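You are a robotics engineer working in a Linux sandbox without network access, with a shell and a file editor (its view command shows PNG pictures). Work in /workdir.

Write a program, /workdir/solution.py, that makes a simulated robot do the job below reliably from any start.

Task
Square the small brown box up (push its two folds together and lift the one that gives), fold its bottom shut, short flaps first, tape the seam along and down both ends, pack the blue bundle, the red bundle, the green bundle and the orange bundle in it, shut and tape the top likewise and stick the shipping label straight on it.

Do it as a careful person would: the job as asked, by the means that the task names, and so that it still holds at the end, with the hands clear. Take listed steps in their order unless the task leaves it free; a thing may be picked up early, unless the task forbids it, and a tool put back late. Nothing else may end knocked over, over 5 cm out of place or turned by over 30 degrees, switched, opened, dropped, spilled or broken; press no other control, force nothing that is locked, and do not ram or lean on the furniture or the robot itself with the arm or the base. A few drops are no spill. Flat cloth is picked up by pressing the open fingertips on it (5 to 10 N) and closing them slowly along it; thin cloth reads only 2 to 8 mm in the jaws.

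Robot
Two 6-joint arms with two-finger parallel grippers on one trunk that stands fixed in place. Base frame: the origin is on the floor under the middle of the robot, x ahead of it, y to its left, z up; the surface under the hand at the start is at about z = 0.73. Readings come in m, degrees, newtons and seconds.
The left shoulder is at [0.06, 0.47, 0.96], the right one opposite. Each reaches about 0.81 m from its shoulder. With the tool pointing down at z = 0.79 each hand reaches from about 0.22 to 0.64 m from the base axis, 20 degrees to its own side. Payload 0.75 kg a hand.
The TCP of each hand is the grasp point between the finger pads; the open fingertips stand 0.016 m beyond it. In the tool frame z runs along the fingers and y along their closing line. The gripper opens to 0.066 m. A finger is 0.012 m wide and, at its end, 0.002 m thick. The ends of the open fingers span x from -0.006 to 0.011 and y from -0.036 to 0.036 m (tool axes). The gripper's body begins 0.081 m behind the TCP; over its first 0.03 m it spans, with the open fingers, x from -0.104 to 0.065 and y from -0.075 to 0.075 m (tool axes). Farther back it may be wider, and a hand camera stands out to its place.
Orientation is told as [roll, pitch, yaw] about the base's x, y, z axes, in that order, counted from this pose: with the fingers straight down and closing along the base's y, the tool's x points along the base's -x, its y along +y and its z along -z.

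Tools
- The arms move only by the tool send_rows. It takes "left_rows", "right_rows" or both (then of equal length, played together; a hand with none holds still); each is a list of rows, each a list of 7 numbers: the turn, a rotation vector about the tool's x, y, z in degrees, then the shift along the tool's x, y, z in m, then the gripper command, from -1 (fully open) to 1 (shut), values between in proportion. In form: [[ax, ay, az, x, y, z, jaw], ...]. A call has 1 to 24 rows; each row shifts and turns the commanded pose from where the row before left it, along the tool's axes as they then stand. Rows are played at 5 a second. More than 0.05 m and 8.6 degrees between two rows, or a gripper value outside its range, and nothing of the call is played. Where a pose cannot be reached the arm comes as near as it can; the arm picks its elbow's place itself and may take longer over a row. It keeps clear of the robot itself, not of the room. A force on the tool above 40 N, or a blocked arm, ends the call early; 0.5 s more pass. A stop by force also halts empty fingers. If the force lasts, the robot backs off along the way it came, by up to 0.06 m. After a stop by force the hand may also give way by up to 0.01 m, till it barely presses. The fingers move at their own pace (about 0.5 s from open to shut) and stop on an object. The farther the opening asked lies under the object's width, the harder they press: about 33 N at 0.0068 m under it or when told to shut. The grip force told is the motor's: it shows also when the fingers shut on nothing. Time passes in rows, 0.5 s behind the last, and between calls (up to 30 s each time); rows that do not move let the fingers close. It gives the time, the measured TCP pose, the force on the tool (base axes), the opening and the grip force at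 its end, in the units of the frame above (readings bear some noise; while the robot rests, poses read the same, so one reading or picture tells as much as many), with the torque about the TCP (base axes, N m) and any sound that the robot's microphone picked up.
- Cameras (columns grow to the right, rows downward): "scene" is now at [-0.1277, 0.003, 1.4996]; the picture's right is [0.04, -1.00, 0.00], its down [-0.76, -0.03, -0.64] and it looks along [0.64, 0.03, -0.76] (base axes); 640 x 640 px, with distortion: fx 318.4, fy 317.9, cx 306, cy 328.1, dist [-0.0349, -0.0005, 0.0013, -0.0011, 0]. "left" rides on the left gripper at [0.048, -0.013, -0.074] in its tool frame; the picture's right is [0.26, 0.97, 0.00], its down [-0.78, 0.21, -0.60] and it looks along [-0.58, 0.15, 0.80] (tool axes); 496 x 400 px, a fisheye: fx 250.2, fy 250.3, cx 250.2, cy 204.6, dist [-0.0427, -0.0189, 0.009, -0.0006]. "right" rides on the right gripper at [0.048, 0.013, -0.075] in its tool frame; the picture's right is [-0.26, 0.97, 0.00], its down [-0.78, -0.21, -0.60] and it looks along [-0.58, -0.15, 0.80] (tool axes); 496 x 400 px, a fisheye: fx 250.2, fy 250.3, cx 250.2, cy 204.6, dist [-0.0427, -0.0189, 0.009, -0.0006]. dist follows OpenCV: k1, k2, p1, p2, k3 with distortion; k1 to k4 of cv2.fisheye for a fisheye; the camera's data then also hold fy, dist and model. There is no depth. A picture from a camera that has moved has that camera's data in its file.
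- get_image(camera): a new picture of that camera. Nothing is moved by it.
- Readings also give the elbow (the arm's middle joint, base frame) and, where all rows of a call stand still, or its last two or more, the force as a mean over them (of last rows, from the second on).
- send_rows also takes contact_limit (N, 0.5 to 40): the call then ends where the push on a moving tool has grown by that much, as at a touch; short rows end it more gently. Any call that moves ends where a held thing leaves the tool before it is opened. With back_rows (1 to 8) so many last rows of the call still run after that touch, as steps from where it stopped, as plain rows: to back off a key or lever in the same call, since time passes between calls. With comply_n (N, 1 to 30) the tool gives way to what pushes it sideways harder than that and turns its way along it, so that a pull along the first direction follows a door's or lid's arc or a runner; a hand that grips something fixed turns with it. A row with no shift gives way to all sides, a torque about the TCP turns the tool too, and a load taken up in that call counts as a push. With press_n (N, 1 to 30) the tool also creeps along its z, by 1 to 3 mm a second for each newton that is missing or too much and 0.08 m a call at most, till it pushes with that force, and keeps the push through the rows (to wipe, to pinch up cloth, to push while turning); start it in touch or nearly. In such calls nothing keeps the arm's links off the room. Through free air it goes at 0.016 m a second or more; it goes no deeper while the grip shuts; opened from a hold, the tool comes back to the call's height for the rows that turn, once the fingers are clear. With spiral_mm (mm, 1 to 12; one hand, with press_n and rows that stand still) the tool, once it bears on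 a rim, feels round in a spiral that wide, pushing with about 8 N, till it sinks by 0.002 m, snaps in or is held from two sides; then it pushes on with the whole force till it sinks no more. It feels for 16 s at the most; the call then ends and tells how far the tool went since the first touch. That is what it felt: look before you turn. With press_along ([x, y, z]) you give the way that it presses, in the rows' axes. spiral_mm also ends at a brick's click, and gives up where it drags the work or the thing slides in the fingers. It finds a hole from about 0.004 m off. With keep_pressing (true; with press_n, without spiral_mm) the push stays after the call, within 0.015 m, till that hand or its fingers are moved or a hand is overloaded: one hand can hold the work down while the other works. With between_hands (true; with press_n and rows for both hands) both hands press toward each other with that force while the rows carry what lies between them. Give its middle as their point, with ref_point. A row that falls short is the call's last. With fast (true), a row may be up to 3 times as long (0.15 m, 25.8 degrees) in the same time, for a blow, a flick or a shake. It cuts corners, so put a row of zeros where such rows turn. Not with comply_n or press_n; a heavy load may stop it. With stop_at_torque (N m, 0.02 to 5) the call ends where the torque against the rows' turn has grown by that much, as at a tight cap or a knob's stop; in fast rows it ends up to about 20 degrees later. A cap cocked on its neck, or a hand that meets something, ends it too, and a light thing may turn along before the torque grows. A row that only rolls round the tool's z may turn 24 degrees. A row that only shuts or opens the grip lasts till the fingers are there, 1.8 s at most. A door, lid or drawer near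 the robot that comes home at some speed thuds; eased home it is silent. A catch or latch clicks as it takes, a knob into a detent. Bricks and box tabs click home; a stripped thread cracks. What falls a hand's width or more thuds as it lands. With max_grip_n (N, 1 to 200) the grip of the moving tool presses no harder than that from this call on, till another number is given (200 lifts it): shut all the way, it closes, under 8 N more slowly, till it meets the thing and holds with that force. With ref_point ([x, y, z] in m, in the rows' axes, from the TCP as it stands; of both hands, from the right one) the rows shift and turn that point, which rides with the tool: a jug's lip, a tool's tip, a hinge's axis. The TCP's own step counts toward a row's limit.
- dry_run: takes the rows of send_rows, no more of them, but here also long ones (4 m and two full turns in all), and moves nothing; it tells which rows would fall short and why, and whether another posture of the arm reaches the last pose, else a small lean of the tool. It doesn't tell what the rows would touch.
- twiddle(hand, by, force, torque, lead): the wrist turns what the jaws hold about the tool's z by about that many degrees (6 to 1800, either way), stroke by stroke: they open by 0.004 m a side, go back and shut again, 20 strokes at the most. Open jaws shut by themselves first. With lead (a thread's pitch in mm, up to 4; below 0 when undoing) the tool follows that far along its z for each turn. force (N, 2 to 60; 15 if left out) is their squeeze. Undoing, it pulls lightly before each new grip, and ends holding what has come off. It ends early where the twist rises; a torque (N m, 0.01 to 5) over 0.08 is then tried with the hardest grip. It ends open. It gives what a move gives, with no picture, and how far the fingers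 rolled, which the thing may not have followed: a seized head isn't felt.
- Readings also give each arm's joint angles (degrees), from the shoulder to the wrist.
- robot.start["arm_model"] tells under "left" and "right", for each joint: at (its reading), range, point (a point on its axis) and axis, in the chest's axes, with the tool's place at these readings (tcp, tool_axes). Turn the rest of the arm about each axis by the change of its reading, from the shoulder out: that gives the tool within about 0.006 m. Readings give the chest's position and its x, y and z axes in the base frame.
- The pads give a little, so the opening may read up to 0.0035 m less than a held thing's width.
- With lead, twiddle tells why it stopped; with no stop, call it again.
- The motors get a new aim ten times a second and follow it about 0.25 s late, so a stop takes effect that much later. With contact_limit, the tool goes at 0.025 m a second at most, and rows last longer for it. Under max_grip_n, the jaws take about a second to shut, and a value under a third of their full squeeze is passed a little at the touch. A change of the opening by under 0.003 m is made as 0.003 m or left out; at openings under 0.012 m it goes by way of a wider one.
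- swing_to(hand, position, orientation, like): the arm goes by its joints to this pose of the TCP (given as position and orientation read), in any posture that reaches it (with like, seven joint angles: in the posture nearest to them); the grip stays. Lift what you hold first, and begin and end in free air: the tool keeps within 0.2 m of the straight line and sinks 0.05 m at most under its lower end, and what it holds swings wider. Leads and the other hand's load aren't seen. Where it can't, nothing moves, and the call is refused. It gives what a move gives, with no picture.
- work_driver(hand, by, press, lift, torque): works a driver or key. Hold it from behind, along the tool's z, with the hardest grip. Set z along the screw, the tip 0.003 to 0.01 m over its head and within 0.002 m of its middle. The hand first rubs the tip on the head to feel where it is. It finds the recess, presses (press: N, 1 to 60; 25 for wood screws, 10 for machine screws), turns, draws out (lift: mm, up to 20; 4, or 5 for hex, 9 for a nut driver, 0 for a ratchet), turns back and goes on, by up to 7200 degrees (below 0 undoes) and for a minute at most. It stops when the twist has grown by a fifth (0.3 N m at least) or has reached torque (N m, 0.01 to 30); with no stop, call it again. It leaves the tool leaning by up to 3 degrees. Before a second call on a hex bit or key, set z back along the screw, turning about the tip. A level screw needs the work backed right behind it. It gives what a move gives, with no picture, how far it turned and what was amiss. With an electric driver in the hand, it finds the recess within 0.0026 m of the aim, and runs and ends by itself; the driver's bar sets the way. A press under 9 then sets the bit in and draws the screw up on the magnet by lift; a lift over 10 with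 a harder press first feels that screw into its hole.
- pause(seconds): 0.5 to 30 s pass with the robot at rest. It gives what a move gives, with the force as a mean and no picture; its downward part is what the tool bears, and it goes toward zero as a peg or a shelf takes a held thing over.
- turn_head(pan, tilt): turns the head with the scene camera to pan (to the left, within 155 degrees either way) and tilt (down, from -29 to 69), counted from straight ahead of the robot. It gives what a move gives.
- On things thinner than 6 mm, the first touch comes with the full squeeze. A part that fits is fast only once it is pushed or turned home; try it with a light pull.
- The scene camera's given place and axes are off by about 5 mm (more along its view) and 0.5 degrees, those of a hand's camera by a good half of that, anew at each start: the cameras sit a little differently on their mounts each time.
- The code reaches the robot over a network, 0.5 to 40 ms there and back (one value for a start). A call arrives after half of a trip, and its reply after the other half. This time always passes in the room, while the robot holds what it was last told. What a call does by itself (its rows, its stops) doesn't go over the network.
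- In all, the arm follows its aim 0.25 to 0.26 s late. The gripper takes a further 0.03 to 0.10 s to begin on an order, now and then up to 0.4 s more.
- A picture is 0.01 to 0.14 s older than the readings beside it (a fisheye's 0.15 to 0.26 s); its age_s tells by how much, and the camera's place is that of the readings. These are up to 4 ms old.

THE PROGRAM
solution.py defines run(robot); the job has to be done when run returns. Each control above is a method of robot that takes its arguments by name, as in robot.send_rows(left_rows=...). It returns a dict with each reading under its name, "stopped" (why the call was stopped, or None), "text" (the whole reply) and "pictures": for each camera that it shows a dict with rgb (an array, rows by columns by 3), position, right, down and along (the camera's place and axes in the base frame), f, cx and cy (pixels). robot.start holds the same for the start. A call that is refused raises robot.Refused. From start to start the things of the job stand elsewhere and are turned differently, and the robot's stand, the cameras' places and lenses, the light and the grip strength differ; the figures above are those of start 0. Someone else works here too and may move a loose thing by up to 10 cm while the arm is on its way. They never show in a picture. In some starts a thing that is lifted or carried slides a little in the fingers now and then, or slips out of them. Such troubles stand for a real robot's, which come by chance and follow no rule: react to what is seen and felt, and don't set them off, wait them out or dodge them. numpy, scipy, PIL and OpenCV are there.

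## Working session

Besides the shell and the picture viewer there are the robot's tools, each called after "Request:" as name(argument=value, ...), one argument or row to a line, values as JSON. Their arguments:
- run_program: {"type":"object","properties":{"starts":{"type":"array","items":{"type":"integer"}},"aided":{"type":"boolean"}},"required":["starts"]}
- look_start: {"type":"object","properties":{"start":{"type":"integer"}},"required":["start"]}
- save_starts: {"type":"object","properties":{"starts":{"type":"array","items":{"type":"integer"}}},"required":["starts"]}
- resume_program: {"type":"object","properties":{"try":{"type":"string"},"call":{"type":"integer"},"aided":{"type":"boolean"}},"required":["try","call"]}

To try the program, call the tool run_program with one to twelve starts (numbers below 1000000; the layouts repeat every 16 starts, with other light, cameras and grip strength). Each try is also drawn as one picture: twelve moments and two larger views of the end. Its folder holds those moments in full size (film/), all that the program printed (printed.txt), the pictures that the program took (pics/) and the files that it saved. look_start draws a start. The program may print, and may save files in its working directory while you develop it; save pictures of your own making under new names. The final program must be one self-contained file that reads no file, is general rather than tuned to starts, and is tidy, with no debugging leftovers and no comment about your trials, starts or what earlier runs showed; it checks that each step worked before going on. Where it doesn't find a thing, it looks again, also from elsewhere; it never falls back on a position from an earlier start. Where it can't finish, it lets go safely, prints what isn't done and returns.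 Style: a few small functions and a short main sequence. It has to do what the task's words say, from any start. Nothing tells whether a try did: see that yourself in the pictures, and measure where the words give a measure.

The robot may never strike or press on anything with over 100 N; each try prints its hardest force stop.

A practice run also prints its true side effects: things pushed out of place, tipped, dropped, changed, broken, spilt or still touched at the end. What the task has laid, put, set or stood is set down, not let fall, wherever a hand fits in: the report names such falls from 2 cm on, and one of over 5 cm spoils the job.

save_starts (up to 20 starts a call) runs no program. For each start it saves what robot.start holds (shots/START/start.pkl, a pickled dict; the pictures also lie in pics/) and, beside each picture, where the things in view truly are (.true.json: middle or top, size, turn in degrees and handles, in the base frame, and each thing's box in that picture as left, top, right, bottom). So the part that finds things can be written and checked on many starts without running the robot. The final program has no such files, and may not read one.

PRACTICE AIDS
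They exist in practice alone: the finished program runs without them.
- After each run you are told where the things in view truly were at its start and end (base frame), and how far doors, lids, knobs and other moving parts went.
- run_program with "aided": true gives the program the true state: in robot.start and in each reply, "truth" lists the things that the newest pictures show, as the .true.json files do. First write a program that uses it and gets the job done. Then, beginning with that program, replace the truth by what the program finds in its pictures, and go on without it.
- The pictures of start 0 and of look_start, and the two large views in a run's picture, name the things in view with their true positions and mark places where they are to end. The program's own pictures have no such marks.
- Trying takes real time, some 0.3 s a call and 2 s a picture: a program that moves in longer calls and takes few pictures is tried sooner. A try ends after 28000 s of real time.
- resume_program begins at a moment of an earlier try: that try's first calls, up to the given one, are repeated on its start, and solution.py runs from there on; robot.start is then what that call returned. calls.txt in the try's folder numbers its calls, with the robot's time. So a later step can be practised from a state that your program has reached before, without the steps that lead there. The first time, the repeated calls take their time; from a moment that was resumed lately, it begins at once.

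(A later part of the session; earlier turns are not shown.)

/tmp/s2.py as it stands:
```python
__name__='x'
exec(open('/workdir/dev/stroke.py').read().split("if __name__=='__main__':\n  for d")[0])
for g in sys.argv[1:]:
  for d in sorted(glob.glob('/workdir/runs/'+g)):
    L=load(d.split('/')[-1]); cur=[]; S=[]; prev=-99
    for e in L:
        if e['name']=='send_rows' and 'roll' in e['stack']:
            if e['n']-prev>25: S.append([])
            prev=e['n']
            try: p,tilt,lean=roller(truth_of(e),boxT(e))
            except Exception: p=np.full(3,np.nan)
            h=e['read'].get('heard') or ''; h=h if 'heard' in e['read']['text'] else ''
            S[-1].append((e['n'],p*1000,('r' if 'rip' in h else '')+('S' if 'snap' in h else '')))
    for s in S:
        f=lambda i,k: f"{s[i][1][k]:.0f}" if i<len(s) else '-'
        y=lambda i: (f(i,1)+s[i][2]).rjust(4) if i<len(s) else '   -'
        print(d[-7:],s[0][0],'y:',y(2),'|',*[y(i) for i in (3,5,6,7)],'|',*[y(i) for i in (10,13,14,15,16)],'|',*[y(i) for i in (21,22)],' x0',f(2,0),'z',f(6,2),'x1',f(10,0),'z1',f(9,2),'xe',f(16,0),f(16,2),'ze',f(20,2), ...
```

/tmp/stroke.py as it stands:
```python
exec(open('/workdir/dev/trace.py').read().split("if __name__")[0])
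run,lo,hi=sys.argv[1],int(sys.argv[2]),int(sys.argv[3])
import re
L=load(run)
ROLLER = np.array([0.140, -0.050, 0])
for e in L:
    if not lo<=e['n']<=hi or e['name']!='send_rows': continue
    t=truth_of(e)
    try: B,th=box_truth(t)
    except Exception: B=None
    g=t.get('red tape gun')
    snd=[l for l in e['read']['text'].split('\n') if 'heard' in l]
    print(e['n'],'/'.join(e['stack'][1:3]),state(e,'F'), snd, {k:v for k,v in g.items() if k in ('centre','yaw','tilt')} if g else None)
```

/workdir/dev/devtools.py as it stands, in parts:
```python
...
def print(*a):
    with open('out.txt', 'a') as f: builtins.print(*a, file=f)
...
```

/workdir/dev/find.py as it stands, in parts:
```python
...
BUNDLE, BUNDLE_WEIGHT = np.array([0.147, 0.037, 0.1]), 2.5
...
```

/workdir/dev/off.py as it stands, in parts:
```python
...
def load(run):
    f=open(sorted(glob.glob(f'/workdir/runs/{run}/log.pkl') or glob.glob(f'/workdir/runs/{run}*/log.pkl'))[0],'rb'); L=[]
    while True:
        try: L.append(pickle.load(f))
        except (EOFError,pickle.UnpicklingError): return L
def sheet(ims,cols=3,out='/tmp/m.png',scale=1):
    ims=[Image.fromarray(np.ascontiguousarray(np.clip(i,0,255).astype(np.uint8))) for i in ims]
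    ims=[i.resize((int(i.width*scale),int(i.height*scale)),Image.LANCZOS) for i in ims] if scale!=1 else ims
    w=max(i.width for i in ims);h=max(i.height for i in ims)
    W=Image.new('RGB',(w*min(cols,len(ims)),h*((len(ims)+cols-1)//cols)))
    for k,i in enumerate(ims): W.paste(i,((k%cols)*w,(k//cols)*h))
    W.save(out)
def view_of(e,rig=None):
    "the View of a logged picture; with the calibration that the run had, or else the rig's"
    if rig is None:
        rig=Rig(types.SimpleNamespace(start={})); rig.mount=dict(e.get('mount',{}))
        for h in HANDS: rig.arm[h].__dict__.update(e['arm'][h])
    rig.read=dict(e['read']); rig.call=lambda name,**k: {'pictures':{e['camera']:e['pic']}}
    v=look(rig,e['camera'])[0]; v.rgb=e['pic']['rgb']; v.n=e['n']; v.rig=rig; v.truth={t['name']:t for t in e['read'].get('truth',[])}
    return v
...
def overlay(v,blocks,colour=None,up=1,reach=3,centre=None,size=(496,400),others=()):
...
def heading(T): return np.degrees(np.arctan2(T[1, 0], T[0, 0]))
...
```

```bash
cd /workdir; sed -n 1,299p dev/s2.py
```

```text
TUBE = HINGE[LONG] + FLAP
STRAIGHT, FOLDED, SHUT = (0,) * 4, (90, 90, 53, 53), (90,) * 4


def resting(x, y, az, tilt, depth, lift=0.0):
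    """The box on the table, its upper end tilted toward the robot; depth is from its middle to its lower end."""
    t = np.radians(tilt)
    return pose([x, y, TABLE + lift + (HALF[1] + CARD) * abs(np.sin(t)) + depth * np.cos(t)], rot(Z, az) @ rot(X, -tilt))


def smooth(way):
    return [along(way, s) for s in np.arange(0, len(way) - 0.9, 1 / 3)]


def carry(rig, way, squeeze=0.0, weight=0.0, speed=0.1):
    """Takes the box, which both hands hold, through the poses of the way."""
    grips = {h: inv(way[0]) @ rig.goal(h) for h in HANDS}
    for A, B in zip(way, way[1:]):
        for h in HANDS:
            rig.arm[h].load = squeeze * SIDE[h] * B[:3, 0] + weight / 2 * Z * (B is not way[-1])
        slow = near(A, B, 0.02, 1)
        rig.move(speed=0.025 if slow else speed, **{h: [T @ grips[h] for T in smooth([A, B])[1:]] for h in HANDS})


def pinch(h, lean, turn=0):
    """The fingers on either face of a short flap, the hand leaning away from the robot by this much."""
    return pose([-SIDE[h] * (HALF[0] + CARD / 2), 0, 0.123], rot(X, lean) @ aim(-Z, x=Y) @ rot(Z, turn))


def stand_up_ways(T, goal):
    depth, y = goal[2, 3] - TABLE, max((T[1, 3] + goal[1, 3]) / 2, -0.05)
    half = resting(0.42, y, 90, 45, depth)
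    first = [T, shifted(T, 0.01 * Z), resting(T[0, 3], y, 90, 68, depth, 0.01), shifted(half, 0.01 * Z), half]
    second = [half, shifted(half, 0.01 * Z), resting(0.4, y, 90, 22, depth, 0.01),
              resting(goal[0, 3], y, (90 + heading(goal)) / 2, 0, depth, 0.012), shifted(goal, 0.012 * Z), goal]
    return first, second


def tip_up(rig, seen, goal):
    """Takes the lying box by its short flaps and stands it on its far end, with a new grip half way."""
    def planner(T):
        first, second = stand_up_ways(T, goal)
        return {h: easiest(h, ([T @ pinch(h, 52) @ pose(-0.06 * Z)] + [B @ pinch(h, 52) for B in first] + [B @ pinch(h, lean) for B in second + [shifted(goal, 0.03 * Z)]]
                               for lean in (-10, 0, 12, 24))) for h in HANDS}
    rig.grip(left=-1, right=-1)
    ways = reach_for_box(rig, seen, planner)
    first, second = stand_up_ways(seen.box.T, goal)
    expect(seen, T=goal, opening=90)
    expect(seen, T=resting(0.44, first[-1][1, 3], 90, 0, TUBE), opening=90)
    rig.move(speed=0.06, **{h: way[1] for h, way in ways.items()})
    rig.grip(left=1, right=1)
    carry(rig, first)
    for h, way in ways.items():
        rig.grip(**{h: 0.3})
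        rig.move(**{h: way[len(first) + 1]})
        rig.grip(**{h: 1})
    carry(rig, second)
    rig.grip(left=0, right=0)
    rise(rig, 0.045, *HANDS)
    locate(rig, seen)


def lifted_way(T, goal, lift):
    return [T] + [shifted(blend(T, goal, s), lift * Z) for s in (0, 0.5, 1)] + [goal]


def open_box_ways(T, goal):
    def course(G):
        return [T @ G @ pose(-0.05 * Z)] + [B @ G for B in lifted_way(T, goal, 0.008)]
    return {h: easiest(h, (course(pinch(h, lean, turn)) for lean in (0, 12, -12, 24, -24) for turn in (0, 180))) for h in HANDS}


def shift_open_box(rig, seen, goal):
    """Takes the standing box by its short flaps and sets it down elsewhere."""
    rig.grip(left=-1, right=-1)
    ways = reach_for_box(rig, seen, lambda T: open_box_ways(T, goal))
    rig.move(speed=0.06, **{h: way[1] for h, way in ways.items()})
    rig.grip(left=1, right=1)
    carry(rig, lifted_way(seen.box.T, goal, 0.008), weight=BUNDLE_WEIGHT * (len(COLOURS) - len(seen.bundles)), speed=0.08)
    rig.grip(left=0, right=0)
    rise(rig, 0.045, *HANDS)
    locate(rig, seen)


def hook(h, spot, lean, flip, aside):
    """The outer finger's pad on an end wall, the inner finger beyond that wall's edge."""
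    n = -SIDE[h] * X
    return tip(n * (HALF[0] + CARD) + [0, *spot], rot(X, aside) @ aim(leaning(n, lean), y=n * flip), flip * 0.033)


def squeeze_ways(way, choices):
    def course(h, G):
        beside = shifted(G, -0.02 * SIDE[h] * X)
        return [shifted(way[0] @ beside, 0.06 * Z), way[0] @ beside] + [B @ G for B in way] + [way[-1] @ beside, shifted(way[-1] @ beside, 0.08 * Z)]
    return {h: easiest(h, (course(h, G) for G in choices(h))) for h in HANDS}


def squeeze_along(rig, seen, route, choices, force):
    """Holds the box between the hands by its end walls and takes it along the route that begins where it stands."""
    rig.grip(left=-1, right=-1)
    ways = reach_for_box(rig, seen, lambda T: squeeze_ways(route(T), choices))
    way = route(seen.box.T)
    rig.move(**{h: w[1] for h, w in ways.items()})
    rig.settle(*HANDS)
    rig.move(speed=0.03, **{h: w[2] for h, w in ways.items()})
    carry(rig, way[:1] + way, force)
    rig.relax(*HANDS)
    rig.move(speed=0.04, **{h: w[-2] for h, w in ways.items()})
    rig.move(**{h: w[-1] for h, w in ways.items()})
    locate(rig, seen)


def sliding_hooks(h):
    return (hook(h, (0, LID - 0.022), 32, flip, aside) for aside in (0, -12, 12, -24) for flip in (1, -1))


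def tipping_hooks(h):
    return (hook(h, (0.058, 0.02), 54, flip, -55) for flip in (-SIDE[h], SIDE[h]))


def tipping_way(T):
    way = [resting(T[0, 3] + (0.45 - T[0, 3]) * s, T[1, 3], heading(T), -90 * s, TUBE, 0.015) for s in np.linspace(0, 1, 4)]
    return [T] + way + [shifted(way[-1], -0.015 * Z)]


def upright(box):
    return box.T[2, 2] > 0.5


def stand(rig, seen, goal, will_do):
    """Gets the box to stand at the goal, or at a place that will do, in the way that its state allows."""
    for _ in range(3):
        if not upright(seen.box):
            tip_up(rig, seen, goal)
        elif not will_do(seen.box.T):
            for share in (0.5, 1):
                expect(seen, T=blend(seen.box.T, goal, share))
            if seen.box.upper.max() < 20:
                shift_open_box(rig, seen, goal)
            else:
                squeeze_along(rig, seen, lambda T: lifted_way(T, goal, 0.004), sliding_hooks, 7 if seen.bundles else 10)
    require(upright(seen.box) and (will_do(seen.box.T) or near(seen.box.T, goal, 0.025, 8)), "the box does not stand in its place")


def lay_down(rig, seen):
    """Slides the box before the robot and lays it on its side, the taped end away from the robot."""
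    goal = resting(0.4, -0.01, 90, 0, TUBE)
    if upright(seen.box):
        stand(rig, seen, goal, lambda T: near(T, goal, 0.03, 10))
        expect(seen, T=tipping_way(seen.box.T)[-1] @ pose(R=rot(X, 180)), upper=STRAIGHT, lower=SHUT)
        squeeze_along(rig, seen, tipping_way, tipping_hooks, 10)
        require(not upright(seen.box), "the box still stands")


FLAP_MOMENT = (0.29, 0.42)
OVER_FOLD = [(a, lean, 0.043, out) for a, lean, out in ((-8, 20, 0.062), (5, 25, 0.062), (12, 25, 0.062), (20, 28, 0.062), (30, 30, 0.062), (45, 33, 0.06),
                                                        (65, 35, 0.056), (90, 33, 0.05), (110, 24, 0.047), (125, 15, 0.045), (136, 11, 0.044))]
OVER_CHOICES = [(1, -14, -0.012), (-1, 14, 0.012)]
SHORT_FOLD = [(a, lean, 0.034, 0.062) for a, lean in ((-10, 20), (5, 22), (12, 24), (20, 26), (30, 28), (45, 32), (62, 36))] + [
    (75, 36, 0.025, 0.056), (86, 36, 0.016, 0.052), (98, 36, 0.012, 0.05)]
SPAN_FOLD = [(a, lean, 0.066, 0.062) for a, lean in ((-10, 20), (5, 22), (12, 24), (20, 25), (30, 25), (45, 22), (62, 16), (75, 12), (86, 9), (95, 7))]
LONG_FOLD = [(a, lean, 0.034, 0.06) for a, lean in ((-10, 15), (3, 20), (10, 23), (18, 26), (28, 28), (38, 32), (50, 36), (62, 40))] + [
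    (70, 40, 0.025, 0.056), (80, 38, 0.016, 0.052), (88, 36, 0.012, 0.05), (97, 36, 0.012, 0.05)]


def asides(along_hinge=0.0):
    return [(flip, aside, along_hinge) for aside in (0, 10, -10, 20, -20, 30, -30) for flip in (1, -1)]


class Fold:
    """A hand's way of folding an upper flap in with its outer finger's pad.

    Each step tells the flap's angle, the hand's lean, its opening and how far from the hinge it presses; each choice
    tells which finger does it, how far the hand leans aside and where along the hinge it is."""

    def __init__(self, kind, side, steps, choices, yaw=0.0):
        self.kind, self.side, self.steps, self.choices, self.yaw = kind, side, steps, choices, yaw

    def pose(self, angle, lean, opening, out, flip, aside, along_hinge):
        n = self.side * np.eye(3)[self.kind]
        hinge = n * (HALF[self.kind] + CARD / 2) + Z * HINGE[self.kind] + along_hinge * np.cross(Z, n)
        R = rot(Z, self.yaw) @ rot(n, aside) @ aim(leaning(n, lean), y=n * flip)
        return tip(hinge + out * -leaning(-n, angle) - CARD / 2 * leaning(n, 90 - angle), R, flip * opening / 2)

    def plan(self, h, T):
        ways = ([T @ self.pose(*step, *choice) for step in self.steps] for choice in self.choices)
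        self.way = easiest(h, ([drawn_in(h, shifted(way[0], 0.04 * Z))] + way for way in ways))
        self.out = self.side * T[:3, self.kind]
        return self.way


def begin_folds(rig, seen, **folds):
    rig.grip(**{h: jaw_for(fold.steps[0][2]) for h, fold in folds.items()})
    reach_for_box(rig, seen, lambda T: {h: fold.plan(h, T) for h, fold in folds.items()})


def push_flaps(rig, stages, **folds):
    """Takes the flaps through these steps of their folds."""
    for i in stages:
        for h, fold in folds.items():
            angle, _, opening, out = fold.steps[i]
            rig.arm[h].jaw = jaw_for(opening)
            rig.arm[h].load = FLAP_MOMENT[fold.kind] / out * np.clip(angle / 15, 0, 1) * leaning(fold.out, 90 - angle)
        rig.move(speed=0.05, **{h: fold.way[i + 1] for h, fold in folds.items()})
        require(all(near(rig.pose(h), rig.goal(h), 0.017, 10) for h in folds), "a flap is stuck")
        if angle < 80:
            rig.insist(*folds, gain=0.5)


def let_flaps_set(rig, seen):
    """Keeps the long flaps down till their creases have given."""
    seen.taped = False
    expect(seen, upper=FOLDED)
    rig.call("pause", seconds=15)
    rise(rig, 0.08, *HANDS)
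    require(locate(rig, seen).upper.min() > 35, "a flap has stayed open")


def shut_bottom(rig, seen):
    """Bends the short flaps far into the empty box, so that they stay down, and folds the long ones over them."""
    stand_for_tape(rig, seen)
    if seen.box.upper[2:].max() < 15:
        folds = {h: Fold(SHORT, -SIDE[h], OVER_FOLD, OVER_CHOICES) for h in HANDS}
        begin_folds(rig, seen, **folds)
        seen.box = seen.box.but(upper=(92, 92, 0, 0))
        push_flaps(rig, range(len(OVER_FOLD)), **folds)
        rig.call("pause", seconds=30)
        rig.relax(*HANDS)
        rig.move(speed=0.08, **{h: fold.way[-2:6:-1] for h, fold in folds.items()})
        locate(rig, seen)
    folds = {h: Fold(LONG, SIDE[h], LONG_FOLD, asides()) for h in HANDS}
    begin_folds(rig, seen, **folds)
    push_flaps(rig, range(len(LONG_FOLD)), **folds)
    let_flaps_set(rig, seen)


SPANNER = Fold(SHORT, -1, SPAN_FOLD, [(1, 0, -0.03)], 11)


def span(rig, T):
    """Slides the open right hand along the seam till it has a fingertip on each short flap."""
    R, arm = rot(Z, SPANNER.yaw) @ aim(-Z, y=-X), rig.arm["right"]
    level_hand = tip([0, 0.035, HINGE[SHORT] - 0.007], R)
    leant = tip(at(level_hand, [0.003, 0.033, 0.016]) + 0.002 * Z, rot(Y, -7) @ R, 0.033)
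    arm.trim, arm.load = np.zeros(6), -4.5 * Z
    for _ in range(7):
        rig.move(speed=0.02, right=T @ leant)
        miss = (rig.pose("right") - rig.goal("right"))[:3, 3] @ T[:3, 0]
        if miss > -0.0015:
            break
        arm.load = arm.load + np.clip(-miss / 0.005, 0.5, 1.5) * T[:3, 0]
    arm.load = -9 * Z
    rig.move(speed=0.02, right=T @ level_hand)


def shut_top(rig, seen):
    """The right hand keeps both short flaps down while the far long flap goes over them; then the near one follows."""
    stand_for_tape(rig, seen)
    folds = {"left": Fold(SHORT, 1, SHORT_FOLD, [(1, 0, -0.04)]), "right": SPANNER}
    begin_folds(rig, seen, **folds)
    push_flaps(rig, range(len(SHORT_FOLD)), **folds)
    span(rig, seen.box.T)
    folds = {"left": Fold(LONG, -1, LONG_FOLD, [(1, -15, 0.07)]), "right": Fold(LONG, 1, LONG_FOLD, asides(0.05))}
    for h, fold in folds.items():
        rise(rig, 0.1, h)
        rig.arm[h].jaw = jaw_for(LONG_FOLD[0][2])
        rig.enter(h, fold.plan(h, seen.box.T))
        push_flaps(rig, range(8), **{h: fold})
    push_flaps(rig, range(8, len(LONG_FOLD)), **folds)
    let_flaps_set(rig, seen)


ROLLER, GUN_TAIL = np.array([[0.142, -0.047, 0], [-0.12, -0.017, 0]])
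GUN_GRIP = pose([-0.046, -0.017, -0.004], rot(Y, -45) @ rot(Z, 180) @ DOWN)
GUN_HELD = pose([0.035, -0.017, 0.038], aim([0.782, 0, -0.623], y=-Y))
STROKE = {  # the roller's x, y and z from the middle of the lid, the gun's tilt, the push along x and z, the speed
    "approach": [(-0.155, -0.002, 0.07, 15, 0, 0, 0.06), (-0.152, -0.002, 0.02, 0, 0, 0, 0.06), (-0.15, -0.001, -0.046, -10, 0, 0, 0.06)],
    "first tail": [(-0.128, 0.002, -0.046, -10, 8, 0, 0.008), (-0.128, 0.003, -0.04, -10, 9, 0, 0.008), (-0.128, 0.005, -0.026, -10, 9, 0, 0.03)],
    "first edge": [(-0.128, 0.007, -0.002, -10, 9, 0, 0.03)],
    "first half": [(-0.134, -0.001, -0.002, -10, 0, 0, 0.008), (-0.134, -0.002, 0.024, -5, 0, 0, 0.04), (-0.102, -0.002, 0.024, 5, 0, 0, 0.04),
                   (-0.102, -0.002, 0.0115, 5, 0, -10, 0.01), (-0.102, -0.002, 0.024, 5, 0, 0, 0.02), (-0.08, -0.002, 0.024, 5, 0, 0, 0.04),
                   (-0.08, -0.002, 0.0115, 5, 0, -10, 0.01), (0, -0.003, 0.0115, 5, 1, -10, 0.04)],
    "second half": [(0.05, -0.003, 0.0115, 15, 1, -10, 0.04), (0.105, -0.004, 0.0115, 15, 1, -10, 0.04), (0.11, -0.004, 0.02, 20, 0, 0, 0.01)],
    "second edge": [(0.136, -0.004, 0.018, 56, 0, 0, 0.04), (0.134, -0.004, -0.006, 64, 0, 0, 0.04), (0.128, -0.004, -0.006, 66, -8, 0, 0.005)],
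    "second tail": [(0.128, -0.004, -0.013, 66, -9, -1, 0.03), (0.128, -0.005, -0.026, 66, -9, -1, 0.03)],
    "cut": [(0.128, -0.005, -0.026, 58, -9, -1, 0.04), (0.132, -0.005, -0.026, 50, -9, -1, 0.04), (0.138, -0.005, -0.028, 42, -7, 0, 0.04)],
    "leave": [(0.15, -0.004, -0.028, 44, 0, 0, 0.02), (0.17, -0.002, -0.028, 40, 0, 0, 0.04), (0.17, -0.002, 0.06, 25, 0, 0, 0.06)]}


def gun_at(T, x, y, z, tilt):
    """The gun with its roller at this place over the lid, leaning ahead by tilt."""
    R = rot(Y, tilt) @ np.column_stack([-Z, -X, Y])
    return T @ pose([x, y, LID + z] - R @ ROLLER, R)


def gun_way(gun):
    """The right hand's way down to the lying gun; it comes in nearly level, to keep the wrist bent."""
```

```bash
cd /workdir; sed -n 519,640p dev/s2.py; cat dev/devtools.py dev/t3.py dev/build.sh
```

```text
def pack(rig, seen, colour, slot):
    """Stands a bundle in the box; a far one is first brought nearer, so that it can be taken squarely."""
    if colour not in seen.bundles:
        return
    stand(rig, seen, PACKING_PLACE, lambda T: near(T, PACKING_PLACE, 0.02, 6))
    if abs(grasp_way(seen.bundles[colour])[1][2, 1]) > 0.05:
        move_aside(rig, seen, colour, [(level(seen.box.T), [0.2, 0.17])])
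    take_bundle(rig, seen, colour)
    rig.arm["left"].load = BUNDLE_WEIGHT * Z
    rig.move(speed=0.08, left=rig.arm["left"].home[0])
    reach_for_box(rig, seen, lambda T: {"left": stow_way(T, BUNDLE_GRIP, *slot)})
    grip = note_bundle(rig, seen.bundles[colour], bundle_in_hand(rig, colour))
    require(near(grip, BUNDLE_GRIP, 0.02, 12), "the bundle has slid in the fingers")
    for T in stow_way(seen.box.T, grip, *slot):
        rig.move(speed=0.06, left=T)
        require(near(rig.pose("left"), T, 0.018, 6), "the bundle does not go in")
    del seen.bundles[colour]
    release(rig, "left")
    rise(rig, 0.09, "left")
    look(rig, "left")
    locate(rig, seen)


LABEL_PLACE = pose([0, 0.042, LID])


def label_way(label):
    """The right hand's way on to the label's free end, and off the feeder with it; it lies as flat as the trunk lets it."""
    def hold(flip, x, z):
        poses = [label @ tip([x - 0.043, 0, z - 0.003], aim(leaning(-X, lean), x=flip * Y)) for lean in range(70, 30, -5)]
        return next(filter(clear_of_trunk, poses), poses[-1])
    stations = ((-0.035, 0.01), (0, 0), (-0.03, 0.015), (-0.06, 0.03), (-0.09, 0.06), (-0.09, 0.15))
    return easiest("right", ([hold(flip, *station) for station in stations] for flip in (1, -1)))


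def laying_way(T, flip):
    """The right hand lowers the label on the lid, its far end first."""
    def hold(chord, lean):
        R = aim(leaning(-X, lean), x=flip * Y)
        end = [0.057, 0, 0.003] + rot(Y, chord) @ [-0.113, 0, 0]
        return T @ LABEL_PLACE @ tip(end + 0.014 * R[:, 2] + 0.007 * (1 - chord / 40) * Z, R)
    return easiest("right", ([shifted(hold(40, lean), 0.03 * Z)] + [hold(chord, lean) for chord in (40, 30, 20, 10, 5)] for lean in (60, 55, 50, 45)))


def dab_way(label, x, R):
    return [label @ tip([x, 0, z], R) for z in (0.03, 0)]


def take_label(rig, seen):
    """Peels the label off its feeder; tells which way round the hand holds it."""
    rig.grip(left=1, right=jaw_for(0.024))
    for _ in range(3):
        way = label_way(seen.label)
        rig.enter("right", way)
        label, share = find_label(look(rig, "scene", "right"), seen.label)
        print('   hover label', round(share, 2))
        if share > 0.35 and near(label, seen.label, 0.012, 5):
            rig.settle("right")
            rig.move(speed=0.04, right=way[1])
            rig.settle("right")
            rig.grip(right=1)
            rig.move(speed=0.04, right=way[2:])
            rig.arm["right"].held = corners(0, (-0.04, 0.04), 0.12)
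            return np.sign(way[1][:3, 0] @ seen.label[:3, 1])
        park(rig, "right")
        seen.label = seek(rig, "label", lambda views: find_label(views, seen.label), right=SURVEY)
    raise Failed("the label does not stay in its place")


def lay_label(rig, seen, flip):
    """Lowers the label on the lid, where the left hand tacks it down before the right one lets go."""
    way = reach_for_box(rig, seen, lambda T: {"right": laying_way(T, flip)})["right"]
    for T in way[1:]:
        rig.move(speed=0.04, right=T)
        rig.settle("right", tries=1)
    T, rig.arm["right"].held = seen.box.T, np.zeros((0, 3))
    press = dab_way(T @ LABEL_PLACE, 0.03, aim(leaning(X, 25), x=X))
    rig.enter("left", press)
    rig.settle("left")
    rig.arm["left"].load = -8 * Z
    rig.move(speed=0.04, left=press[1])
    rig.grip(right=jaw_for(0.008))
    rig.move(speed=0.03, right=shifted(way[-1], 0.004 * Z - 0.04 * T[:3, 0]))
    rise(rig, 0.08, *HANDS)


def label_on_lid(rig, seen):
    """The label's pose if it lies on the box."""
    place = locate(rig, seen).T @ LABEL_PLACE
    label, share = place_of(look(rig, "scene"), {"plain": LABEL}, place, 0.028, 18, 0.004)
    print('   on lid', round(share, 2), np.round((inv(place) @ label)[:2, 3] * 1000), round(heading(inv(place) @ label), 1))
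    return label if share > 0.4 and near(label, place, 0.035, 25) else None


def stick_label(rig, seen):
    """Lays the label on the lid and dabs it down all over."""
    label = label_on_lid(rig, seen)
    if label is None:
        lay_label(rig, seen, take_label(rig, seen))
        label = label_on_lid(rig, seen)
    require(label is not None, "the label is not on the box")
    rig.grip(right=1)
    way = easiest("right", (dab_way(label, 0, aim(leaning(-X, 8), x=flip * Y)) for flip in (1, -1)))
    rig.enter("right", way)
    for x, y in ((0, 0), (-0.025, 0), (-0.047, -0.022), (-0.047, 0.022), (0, 0.025), (0.047, 0.022), (0.047, -0.022), (0, -0.025)):
        above, on = (shifted(T, label[:3, :3] @ [x, y, 0]) for T in way)
        rig.move(right=above)
        rig.arm["right"].load = -8 * Z
        rig.move(speed=0.05, right=on)
        rise(rig, 0.02, "right")
    label = label_on_lid(rig, seen)
    require(label is not None and abs(heading(inv(seen.box.T) @ label)) < 6, "the label is not straight")

import pickle, os, time, sys, builtins, glob, traceback
np.set_printoptions(precision=4, suppress=True, linewidth=200)
def print(*a):
    with open('out.txt', 'a') as f: builtins.print(*a, file=f)
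_call, _play = Rig.call, Rig.play
def _dump(self):
    e = getattr(self, '_entry', None)
    if e is None: return
    e['arm'] = {h: dict(self.arm[h].__dict__) for h in HANDS}
    e['mount'] = dict(self.mount)
    with open('log.pkl', 'ab') as f: pickle.dump(e, f)
    self._entry = None
def _pack(seen):
    f = lambda v: dict(BOX=1,T=v.T,opening=v.opening,upper=v.upper,lower=v.lower) if isinstance(v, Box) else [f(x) for x in v] if isinstance(v, list) else v
    return None if seen is None else {k: f(v) for k, v in seen.__dict__.items()}
def _unpack(d):
    f = lambda v: Box(v['T'],v['opening'],v['upper'],v['lower']) if isinstance(v, dict) and 'BOX' in v else [f(x) for x in v] if isinstance(v, list) else v
    if d and 'borrowed' in d: d = {**d, 'gun': d['borrowed'].get('gun', d.get('gun')), 'gun_out': 'gun' in d['borrowed']}; del d['borrowed']
    return None if d is None else SimpleNamespace(**{'likely': [], 'taped': False, 'gun_out': False, **{k: f(v) for k, v in d.items()}})
def _logged(self, name, **args):
    _dump(self)
    f, stack, seen = sys._getframe(1), [], None
    while f and f.f_code.co_name not in ('run', 'attempt'):
        stack.append(f.f_code.co_name); seen = f.f_locals.get('seen', seen); f = f.f_back
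    try: reply = _call(self, name, **args)
    except self.robot.Refused as x:
        print('   REFUSED', getattr(self, 'n', 0), name, str(x)[:120]); raise
    self.n = getattr(self, 'n', 0) + 1
    seen = seen or (f and f.f_locals.get('seen'))
    e = dict(n=self.n, name=name, args=args, read={k: v for k, v in self.read.items() if k not in ('pictures', 'arm_model')}, stack=stack[::-1], seen=pickle.dumps(_pack(seen)))
    if name == 'get_image': e['pic'] = reply['pictures'][args['camera']]; e['camera'] = args['camera']
    self._entry = e
    where = '/'.join(stack[::-1][:3])
    if reply['stopped']: print('   STOP', self.n, where, reply['stopped'][:80])
    for l in reply.get('text', '').split('\n'):
        if 'heard' in l and not ('rip' in l and 'snap' not in l and 'thud' not in l): print('   SOUND', self.n, where, l[:60])
        if 'out of reach' in l or 'leant' in l or 'slid' in l: print('   NOTE', self.n, where, l.replace('approached as far as the arm can','')[:130])
    if not ((reply['stopped'] or 'out of reach' in reply['text']) and name == 'send_rows'): _dump(self)
    return reply
def _played(self, *a, **k):
    try: return _play(self, *a, **k)
    finally: _dump(self)
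Rig.call, Rig.play = _logged, _played
def resume(robot, run=None, n=None):
    "restores the state of the try that was resumed; finds the call by the robot's time if n is not given"
    r = Rig(robot); start = os.getcwd().split('_start')[-1]
    path = f'/workdir/runs/{run}_start{start}/log.pkl' if os.path.exists(f'/workdir/runs/{run}_start{start}/log.pkl') else glob.glob(f'/workdir/runs/{run}*/log.pkl')[0]
    f = open(path, 'rb')
    while True:
        e = pickle.load(f)
        with open('log.pkl', 'ab') as g: pickle.dump({k: v for k, v in e.items() if k != 'pic'}, g)
        if e['n'] == n: break
    for h in HANDS: r.arm[h].__dict__.update(e['arm'][h]); r.arm[h].told_jaw=r.arm[h].jaw; r.arm[h].lead=(r.arm[h].load,r.arm[h].trim)
    r.mount = e['mount']; r.n = n
    r.read = {**e['read'], **robot.start}
    print('RESUMED', n)
    return r, _unpack(pickle.loads(e['seen']))
def guarded(f):
    def run(robot):
        try: f(robot)
        except Exception as x: print('EXC', repr(x)[:200], '<-', ' '.join(f"{t.name}:{t.lineno}" for t in traceback.extract_tb(x.__traceback__)[1:]))
    return run
def inspect(rig, seen):
    T = seen.box.T
    rig.grip(left=-1, right=-1)
    for h, s, back in (('left', 1, 0.16), ('right', -1, 0.13)):
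        target = at(T, [s * 0.113, 0, 0.02])
        cands = []
        for lean in (55, 45, 35):
          for az in (0, 20, -20, 40, -40, 60):
            d = T[:3, :3] @ rot(Z, az * s) @ (s * X)
            z = leaning(d, lean)
            cands += [[pose(target - back * z, aim(z, x=Z) @ rot(Y, 10))]]
        way = easiest(h, cands, 5)
        try:
            rig.enter(h, way); look(rig, h); park(rig, h)
        except Failed as x: print('inspect', x)
@guarded
def run(robot):
    rig, seen = Rig(robot), SimpleNamespace(box=Box(lying(0.43, -0.05), 2), likely=[], bundles={}, gun_out=False)
    work(rig, seen, JOB)
    if seen.box.upper.min() > 75: inspect(rig, seen); look(rig, "scene")
#!/bin/bash
# usage: build.sh part1 part2 ... (names in dev/)
cd /workdir/dev; cat $(for p in "$@"; do echo $p.py; done) > ../solution.py; python3 -m py_compile ../solution.py
```

```bash
cd /workdir; grep -h "laid" runs/08[4-9]_*/out.txt runs/090_*/out.txt | sed 's/rip/r/g; s/snap/S/g; s/[ ,]*r\([ ,]*r\)*/r/g' | sort | uniq -c | sort -rn | head -30; cat /tmp/z.py; python3 /tmp/z.py 2>&1 | tail -30
```

```text
     51    laid ['r', 'r', 'r', 'r', '', 'r', 'S', '']
     26    laid ['r', 'r', 'r', 'r', 'r', 'r', 'S', '']
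     10    laid ['r', 'r', 'r', 'r', 'r', '', 'S', '']
      1    laid ['r', 'r', 'rS', '', '', '', '', '']
      1    laid ['r', 'r', 'r', 'r', 'r', 'r', 'Sr, Sr', 'S']
      1    laid ['r', 'r', 'r', 'r', 'r', '', 'r', 'r']
      1    laid ['r', 'r', 'r', 'r', '', 'r', 'Sr, Sr, S', '']
      1    laid ['r', 'r', 'r', 'r', '', 'Sr', 'S', '']
      1    laid ['r', 'r', 'r', 'r', '', '', 'S', '']
      1    laid ['r', 'r', 'r', 'r', '', '', '', 'S']
      1    laid ['r', '', 'rS', 'rS', '', '', '', '']
      1    laid ['r', '', 'r', 'r', 'r', 'r', 'S', '']
      1    laid ['r', '', 'r', 'r', 'r', '', 'S', '']
      1    laid ['r', '', 'r', 'r', '', '', 'S', '']
      1    laid ['r', '', 'r', 'Sr', '', '', 'S', '']
src=open('/workdir/dev/stroke.py').read(); exec(src[:src.index("if __name__=='__main__'")])
GUN_GRIP = pose([-0.046, -0.017, -0.004], rot(Y, -45) @ rot(Z, 180) @ DOWN)
GUN_HELD = pose([0.035, -0.017, 0.038], aim([0.782, 0, -0.623], y=-Y)); RO=np.array([.142,-.047,0])
out=[]
for d in sorted(glob.glob('runs/090_*')+glob.glob('runs/087_*')+glob.glob('runs/086_*')):
    L=load(d.split('/')[-1]); R=[]; 
    g=[l.replace('[',' ').replace(']',' ').split()[1:] for l in open(d+'/out.txt') if l.startswith('gun')]; g={int(x[0]):np.array(list(map(float,x[1:11])))/([1e3]*8+[1,1]) for x in g}
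    for i,e in enumerate(L):
        if e['name']=='get_image' and e['camera']=='right' and 'run_tape' in e['stack'] and 'roll' in L[i-3]['stack']:
            def st(k):
                x=L[i+k]; B=boxT(x); p,tilt,lean=roller(truth_of(x),B); P,G=hand(x,'right'); return p*1000,(P[:3,3]-G[:3,3])@B[:3,:3]*1000,P,B
            p=g[e['n']]; T=hand(e,'right')[0]
            held=inv(T)@shifted(T,p[:3])@pose([p[6],0,p[7]],rot(Y,p[8]))@GUN_HELD@pose(GUN_GRIP[:3,3],rot(Z,p[9]))@pose(-GUN_GRIP[:3,3])
            a,c,e2,e3=st(-5),st(-3),st(3),st(5)
            if e2[0][2]>0: continue
            out.append([a[1][2],(at(inv(a[3])@a[2]@held,RO)[2]-LID)*1000,(at(inv(c[3])@c[2]@held,RO)[2]-LID)*1000-c[0][2],e2[0][2],e3[0][2]])
A=np.array(out)
print('lagz50 z2 err2 zcontact zend'); print(A.mean(0).round(1)); print(A.std(0).round(1)); print(np.corrcoef(A.T).round(2)); print(A[np.argsort(A[:,3])][[0,1,2,3,-2,-1]].round().astype(int),len(A))
for k in (0,1): c=np.polyfit(A[:,k],A[:,3],1); r=A[:,3]-np.polyval(c,A[:,k]); print(c.round(2),r.std().round(1),r.min().round(),r.max().round())
lagz50 z2 err2 zcontact zend
[  3.1  11.5  -1.1 -13.9 -49.8]
[1.8 1.4 1.6 4.4 4.1]
[[ 1.    0.27  0.27 -0.29 -0.35]
 [ 0.27  1.    0.95 -0.48 -0.35]
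 [ 0.27  0.95  1.   -0.42 -0.33]
 [-0.29 -0.48 -0.42  1.    0.34]
 [-0.35 -0.35 -0.33  0.34  1.  ]]
[[ 11  15   2 -29 -58]
 [  4  11  -2 -21 -49]
 [  5  13   0 -20 -56]
 [  1  11  -1 -20 -57]
 [  2  11  -1  -6 -43]
 [  5  10  -2  -5 -47]] 66
[ -0.72 -11.7 ] 4.2 -9.0 10.0
[-1.45  2.77] 3.9 -11.0 8.0
```

```bash
cd /workdir; cat runs/090_start80/out.txt | tail -32 | cut -c1-220; cat dev/off.py
```

```text
   hover blue 0.27 [0.004 1.   ]
   in hand blue [-1.2  0.7 -0.8] 0.81
   locate 564 [(0.9, 92, [0, 0, -1, -1])]
   hover red 0.23 [0.005 0.   ]
   in hand red [-5.3 10.  -1.2] 0.78
   locate 606 [(0.9, 92, [0, 0, -1, -1])]
   hover green 0.43 [0.003 0.   ]
   in hand green [0.3 1.7 0.2] 0.75
   locate 648 [(0.91, 92, [0, 0, -1, -1])]
   hover orange 0.27 [0.003 0.   ]
   STOP 663 pack/reach_for_box/enter stopped in row 6 (left hand): the held thing left the tool; the commanded pose i
   SOUND 663 pack/reach_for_box/enter heard: thud, thud
Trouble in pack: stopped in row 6 (left hand): the held thing left the tool; the commanded pose is now the measured one 663
   locate 671 [(0.91, 92, [0, 0, -1, -1])]
   hover orange 0.02 [0.03 9.  ]
   bundles 693 {'orange': 0.081}
   hover orange 0.14 [0.015 1.   ]
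   STOP 703 pack/take_bundle/move stopped in row 6 (left hand): the force on the tool passed its limit at 40 N (th
Trouble in pack: stopped in row 6 (left hand): the force on the tool passed its limit at 40 N (the readings are from after the stop); the commanded pose is now the measured one 703
   locate 712 [(0.9, 92, [0, 0, -1, 0])]
   hover orange 0.14 [0.01 3.  ]
   STOP 723 pack/take_bundle/move stopped in row 6 (left hand): the force on the tool passed its limit at 41 N (th
Trouble in pack: stopped in row 6 (left hand): the force on the tool passed its limit at 41 N (the readings are from after the stop); the commanded pose is now the measured one 723
   locate 732 [(0.91, 92, [1, 0, -1, -1])]
   hover orange 0.14 [0.011 2.   ]
   bundles 755 {'orange': 0.058}
Trouble in pack: the orange bundle was not found standing 755
   locate 759 [(0.91, 92, [1, 0, -1, -1])]
   hover orange 0.14 [0.012 4.   ]
   bundles 782 {'orange': 0.057}
Trouble in pack: the orange bundle was not found standing 782
Not done: pack the orange bundle; fold its top shut; tape its top; stick the label on; lay the tape gun back
# offline helpers
for _p in ['base','motion','vision','find']: exec(open(f'/workdir/dev/{_p}.py').read())
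import pickle, glob, time, types
from PIL import Image
np.set_printoptions(precision=4, suppress=True, linewidth=200)
def load(run):
    f=open(sorted(glob.glob(f'/workdir/runs/{run}/log.pkl') or glob.glob(f'/workdir/runs/{run}*/log.pkl'))[0],'rb'); L=[]
    while True:
        try: L.append(pickle.load(f))
        except (EOFError,pickle.UnpicklingError): return L
def sheet(ims,cols=3,out='/tmp/m.png',scale=1):
    ims=[Image.fromarray(np.ascontiguousarray(np.clip(i,0,255).astype(np.uint8))) for i in ims]
    ims=[i.resize((int(i.width*scale),int(i.height*scale)),Image.LANCZOS) for i in ims] if scale!=1 else ims
    w=max(i.width for i in ims);h=max(i.height for i in ims)
    W=Image.new('RGB',(w*min(cols,len(ims)),h*((len(ims)+cols-1)//cols)))
    for k,i in enumerate(ims): W.paste(i,((k%cols)*w,(k//cols)*h))
    W.save(out)
def view_of(e,rig=None):
    "the View of a logged picture; with the calibration that the run had, or else the rig's"
    if rig is None:
        rig=Rig(types.SimpleNamespace(start={})); rig.mount=dict(e.get('mount',{}))
        for h in HANDS: rig.arm[h].__dict__.update(e['arm'][h])
    rig.read=dict(e['read']); rig.call=lambda name,**k: {'pictures':{e['camera']:e['pic']}}
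    v=look(rig,e['camera'])[0]; v.rgb=e['pic']['rgb']; v.n=e['n']; v.rig=rig; v.truth={t['name']:t for t in e['read'].get('truth',[])}
    return v
def raw_views(run,upto=10**9):
    L=[e for e in load(run) if 'pic' in e and e['n']<=upto]; rig=Rig(types.SimpleNamespace(start={}))
    for h in HANDS: rig.arm[h].__dict__.update(L[0]['arm'][h])
    V=[view_of(e,rig) for e in L]; T={}
    for v in V: T.update(v.truth)
    return rig,V,T
def overlay(v,blocks,colour=None,up=1,reach=3,centre=None,size=(496,400),others=()):
    c=np.array(v.rgb.shape[1::-1])/2 if centre is None else v.pixels(np.array(centre)); M=np.array([[up,0,size[0]/2-up*c[0]],[0,up,size[1]/2-up*c[1]]],float)
    if v.fisheye: M=-M+[[0,0,size[0]],[0,0,size[1]]]
    im=cv2.warpAffine(v.rgb,M,size,flags=cv2.INTER_CUBIC); f=lambda p: tuple(np.round((M@[*p,1])*16).astype(int))
    if blocks:
        i,l,s=outline(blocks,v.T[:3,3],step=0.005)
        if len(i):
            for p in v.pixels(spots(blocks,i,l)): cv2.circle(im,f(p),10,(0,255,0),-1,cv2.LINE_AA,4)
        if colour:
            for p in edges(v,v.T,colour,blocks,reach)[0][3]: cv2.circle(im,f(p),18,(0,0,255),-1,cv2.LINE_AA,4)
    cv2.putText(im,f"{v.n}{v.name[0]}",(3,16),0,0.6,(0,255,0),2)
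    return im
def heading(T): return np.degrees(np.arctan2(T[1, 0], T[0, 0]))
def err(T,t,turn=0,period=360): return f"{np.round((T[:2,3]-t['centre'][:2])*1000).astype(int)}{wrap(heading(T)+turn-t['yaw'],period):+.0f}"
```

```bash
cd /workdir; cat > /tmp/ph.py <<'E'
exec(open('dev/off.py').read())
L=load('090_start80')
E={e['n']:e for e in L}
pics=[e for e in L if 'pic' in e and 672<e['n']<702]
print([(e['n'],e['camera']) for e in pics])
s=pickle.loads(E[700]['seen']); T=s['bundles']['orange']; print(T[:3,3],heading(T), s['box']['T'][:3,3], s['table'])
ims=[overlay(view_of(e),[(T,BUNDLE/2)]) for e in pics[-6:]]
sheet(ims,3)
E
python3 /tmp/ph.py; cat /tmp/bench.py
```

```text
[(677, 'left'), (678, 'scene'), (682, 'left'), (685, 'left'), (688, 'left'), (691, 'left'), (693, 'scene'), (699, 'left'), (700, 'scene')]
[0.3665 0.1185 0.78  ] -2.0000000000000004 [0.3575 0.0303 0.7927] (np.float64(0.23800000000000007), np.float64(0.4440000000000005))
exec(open('/workdir/dev/off.py').read())
import sys,os
def cases(pat='*',kind=None):
    for f in sorted(glob.glob(f'/tmp/bb/{pat}.pkl')):
        for c in pickle.load(open(f,'rb')):
            if kind and c['kind']!=kind: continue
            vs=[]
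            for name,pic,T in c['views']:
                v=View(name,pic); v.T=T; v.rgb=pic['rgb']; v.n=c['n']; vs.append(v)
            c['views']=vs
            yield c
def true_pose(c,colour):
    t=c['truth'][colour]; return pose([*(np.array(t['centre'][:2])+c['off']),TABLE+0.05],rot(Z,t['yaw']))
def miss(T,G):
    d=(inv(G)@T)[:2,3]*1000; return np.array([*d,wrap(heading(T)-heading(G),180)])
```

View /tmp/m.png

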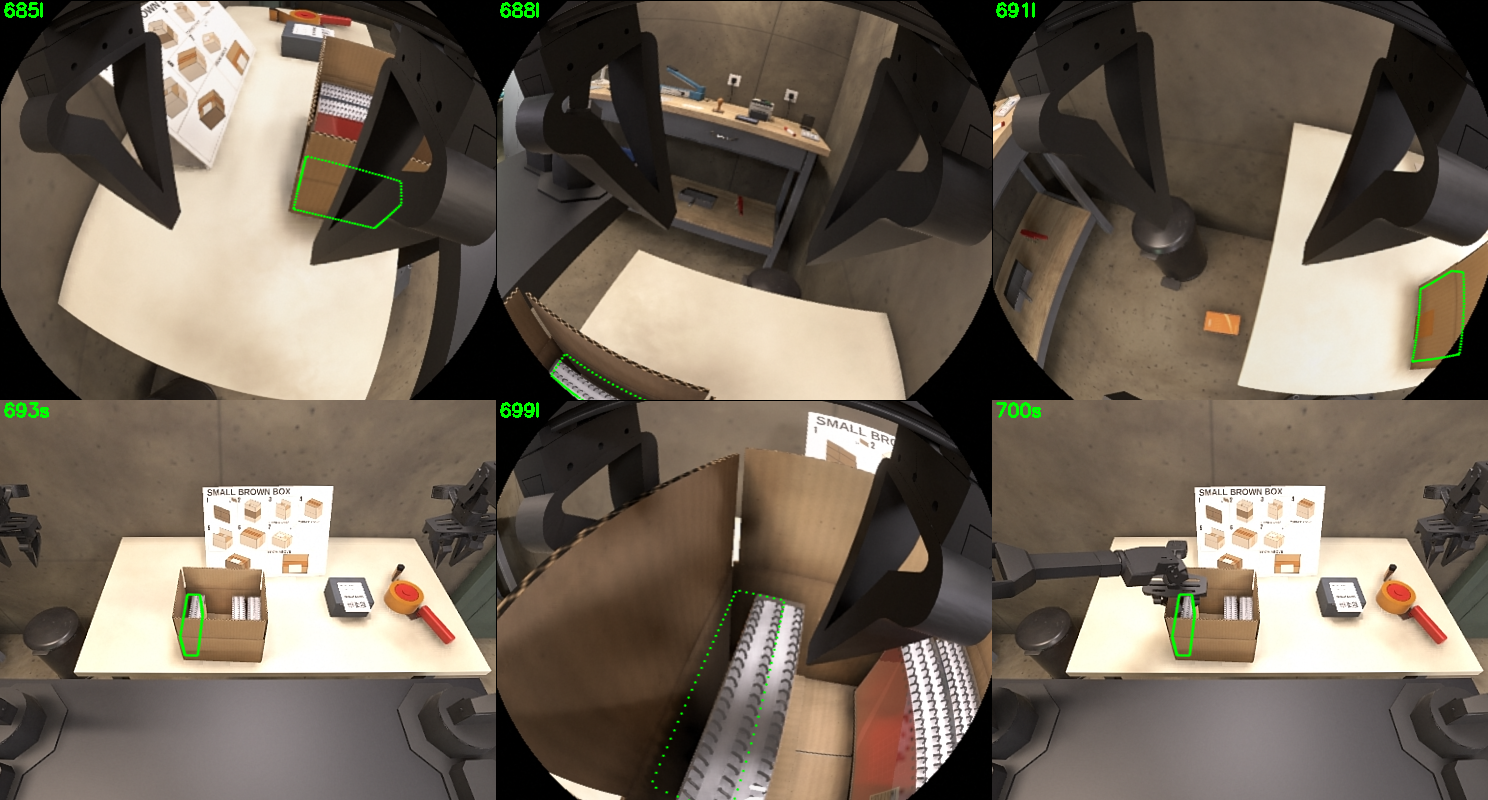

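```bash
cd /workdir; cat dev/stroke.py | head -30; grep -c "'rip', '', 'snap'" runs/08[4-9]_*/out.txt runs/090_*/out.txt | grep -v ':0' | head -20;  python3 dev/stroke.py '090_start81' | head -40 | cut -c1-170; grep "^gun" runs/090_start81/out.txt
```

```text
# stroke.py RUNGLOB : true roller path (box frame, mm) of every tape stroke
exec(open('/workdir/dev/trace.py').read().split("if __name__")[0])
ROLLER = np.array([0.140, -0.050, 0]); HP=np.array([-0.0935,-0.017,0])
def roller(t,T):
    g=t['red tape gun']; v=at(inv(T),g['handles'][0])-at(inv(T),g['centre'])
    G=np.column_stack([-Z,-X,Y])
    R=Rot.align_vectors([unit(v),Y],[unit(HP),Z],weights=[100,1])[0].as_matrix()
    p=at(inv(T),g['centre'])+R@ROLLER
    return p-[0,0,LID], np.degrees(np.arctan2(-R[0,0],-R[2,0])), np.degrees(np.arcsin(-R[1,0]))
def boxT(e):
    B,th=box_truth(truth_of(e))
    if B[2,2]<0: B=B@pose(R=rot(X,180))
    if np.cos(np.radians(heading(B)-145))<0: B=B@pose(R=rot(Z,180))
    return B
if __name__=='__main__':
  for d in sorted(glob.glob(f'/workdir/runs/{sys.argv[1]}')):
    L=load(d.split('/')[-1]); lo=int(sys.argv[2]) if len(sys.argv)>2 else 0; prev=None; k=0
    for i,e in enumerate(L):
        if e['n']<lo or e['name']!='send_rows': continue
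        isroll='roll' in e['stack']; nxt=i+1<len(L) and 'roll' in L[i+1]['stack']
        if not isroll and not (nxt and 'settle' in e['stack'] or nxt and e['stack'][1]=='move' and 'right_rows' in e['args']): continue
        try: B=boxT(e); p,tilt,lean=roller(truth_of(e),B)
        except Exception as x: print(e['n'],'no truth'); continue
        if prev is None or e['n']-prev>30: print('==',d.split('/')[-1],e['n']); B0=B
        prev=e['n']; P,G=hand(e,'right'); snd=[l[7:] for l in e['read']['text'].split('\n') if 'heard' in l]
        print(e['n'],f"roller[{mm(p)}] t{tilt:.0f} l{lean:.0f} lag[{mm((P[:3,3]-G[:3,3])@B[:3,:3])}] F{np.round(np.array(e['read']['right_contact_force'])@B[:3,:3]).astype(int)}", f"box[{mm((inv(B0)@B)[:3,3])}]" if gap(B0,B)[0]>.002 else '',*snd)
runs/084_start42/out.txt:1
runs/084_start45/out.txt:2
runs/084_start46/out.txt:1
runs/085_start36/out.txt:2
runs/085_start59/out.txt:2
runs/085_start61/out.txt:1
== 090_start81 338
338 roller[-153 -3 72] t16 l0 lag[1 0 3] F[ 1  3 -7] 
339 roller[-152 -1 20] t1 l-0 lag[-1 2 1] F[  8  10 -11] 
340 roller[-154 1 -46] t-9 l-1 lag[-4 2 1] F[ 2  0 -2] 
343 roller[-147 -2 -46] t-9 l-0 lag[0 -0 1] F[-2 -1 -3] 
344 roller[-127 -7 -47] t-6 l0 lag[11 -7 3] F[-13  -8   0]  rip
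345 roller[-127 -7 -46] t-3 l0 lag[12 -8 2] F[-15 -10  -1] 
346 roller[-127 -1 -34] t-2 l0 lag[7 -4 1] F[-9 -1 -9]  rip
347 roller[-128 -2 -9] t-2 l0 lag[9 -5 4] F[  2  11 -11] box[2 1 1] rip
348 roller[-132 -5 -4] t-8 l0 lag[2 -1 1] F[ 10  11 -12] 
349 roller[-128 -7 15] t-4 l0 lag[4 -2 1] F[-2 -2 -7] 
350 roller[-97 -7 14] t5 l0 lag[4 -3 0] F[ -8 -11   2] 
351 roller[-96 -6 13] t6 l1 lag[6 1 12] F[-3 -6 13]  rip
352 roller[-94 -5 16] t5 l0 lag[5 -1 1] F[ 5  9 -9] 
353 roller[-73 -4 14] t5 l-0 lag[4 -2 1] F[ -6 -11   2] 
354 roller[-74 -5 13] t6 l1 lag[7 1 11] F[-3 -4 12]  rip
355 roller[3 -2 13] t6 l-0 lag[3 2 11] F[-4 -4 11]  rip, rip
359 roller[50 -0 13] t16 l0 lag[3 3 11] F[-3 -3 11]  rip
360 roller[96 -4 13] t18 l-0 lag[2 -0 9] F[-4  5  7]  rip, rip
361 roller[117 -2 11] t19 l-0 lag[6 2 1] F[-4  8 -9] 
365 roller[142 -9 2] t53 l2 lag[6 2 -0] F[-7  7 -6] 
366 roller[136 -9 -23] t61 l2 lag[4 2 -1] F[ 1 -2 -1] 
367 roller[127 -7 -29] t61 l1 lag[-6 1 -1] F[ 3  0 -2] 
368 roller[127 -14 -43] t58 l2 lag[-9 -2 -1] F[ 7 -2 -1]  snap, rip
369 roller[126 -13 -58] t58 l2 lag[-3 -0 -3] F[8 0 0] 
370 roller[126 -12 -58] t49 l2 lag[-7 -2 -2] F[13 -9 -6] 
371 roller[126 -8 -56] t41 l1 lag[-10 -2 -2] F[11 -8 -4]  snap
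372 roller[175 -10 -53] t36 l2 lag[7 2 -1] F[-1  0 -9] 
373 roller[197 -9 -51] t32 l3 lag[6 1 -1] F[-1  0 -9] 
374 roller[196 -10 45] t18 l3 lag[3 1 0] F[ 1 -1 -8] 
== 090_start81 790
790 roller[-153 -1 75] t15 l1 lag[-0 0 3] F[ 2  6 -9] 
791 roller[-155 2 26] t1 l0 lag[-3 2 4] F[ 5 10 -8] 
792 roller[-151 6 -42] t-9 l-1 lag[-2 3 2] F[ 5  5 -4] 
795 roller[-146 -3 -41] t-10 l0 lag[1 -2 1] F[-3 -4 -3] 
796 roller[-126 -6 -44] t-6 l1 lag[12 -7 3] F[-10 -10  -4]  rip
797 roller[-126 -3 -43] t-3 l0 lag[13 -7 2] F[-13 -11  -4] 
798 roller[-128 5 -35] t-2 l-0 lag[7 -2 -3] F[-7 -1 -9]  rip
799 roller[-126 4 -7] t-2 l0 lag[7 -4 0] F[ -7  -2 -10]  rip
800 roller[-138 -1 -1] t-8 l1 lag[-2 1 2] F[ 7 10 -7] 
gun 336 [ 0.5 -0.3  0.9 -1.1  0.   0.2 -2.1  0.3 -1.1 -0.4] 0.6
gun 364 [ 1.9 -0.9  1.4 -1.9  0.3  1.7  1.7  6.6  0.1 -0.3] 0.49
gun 788 [ 0.7  0.5  0.3 -1.   0.4 -0.1 -3.   2.2 -1.9 -0.4] 0.5
gun 816 [ 0.1 -0.9  0.1 -2.  -0.5 -0.1 -1.3  3.4 -0.8 -0.7] 0.4
```

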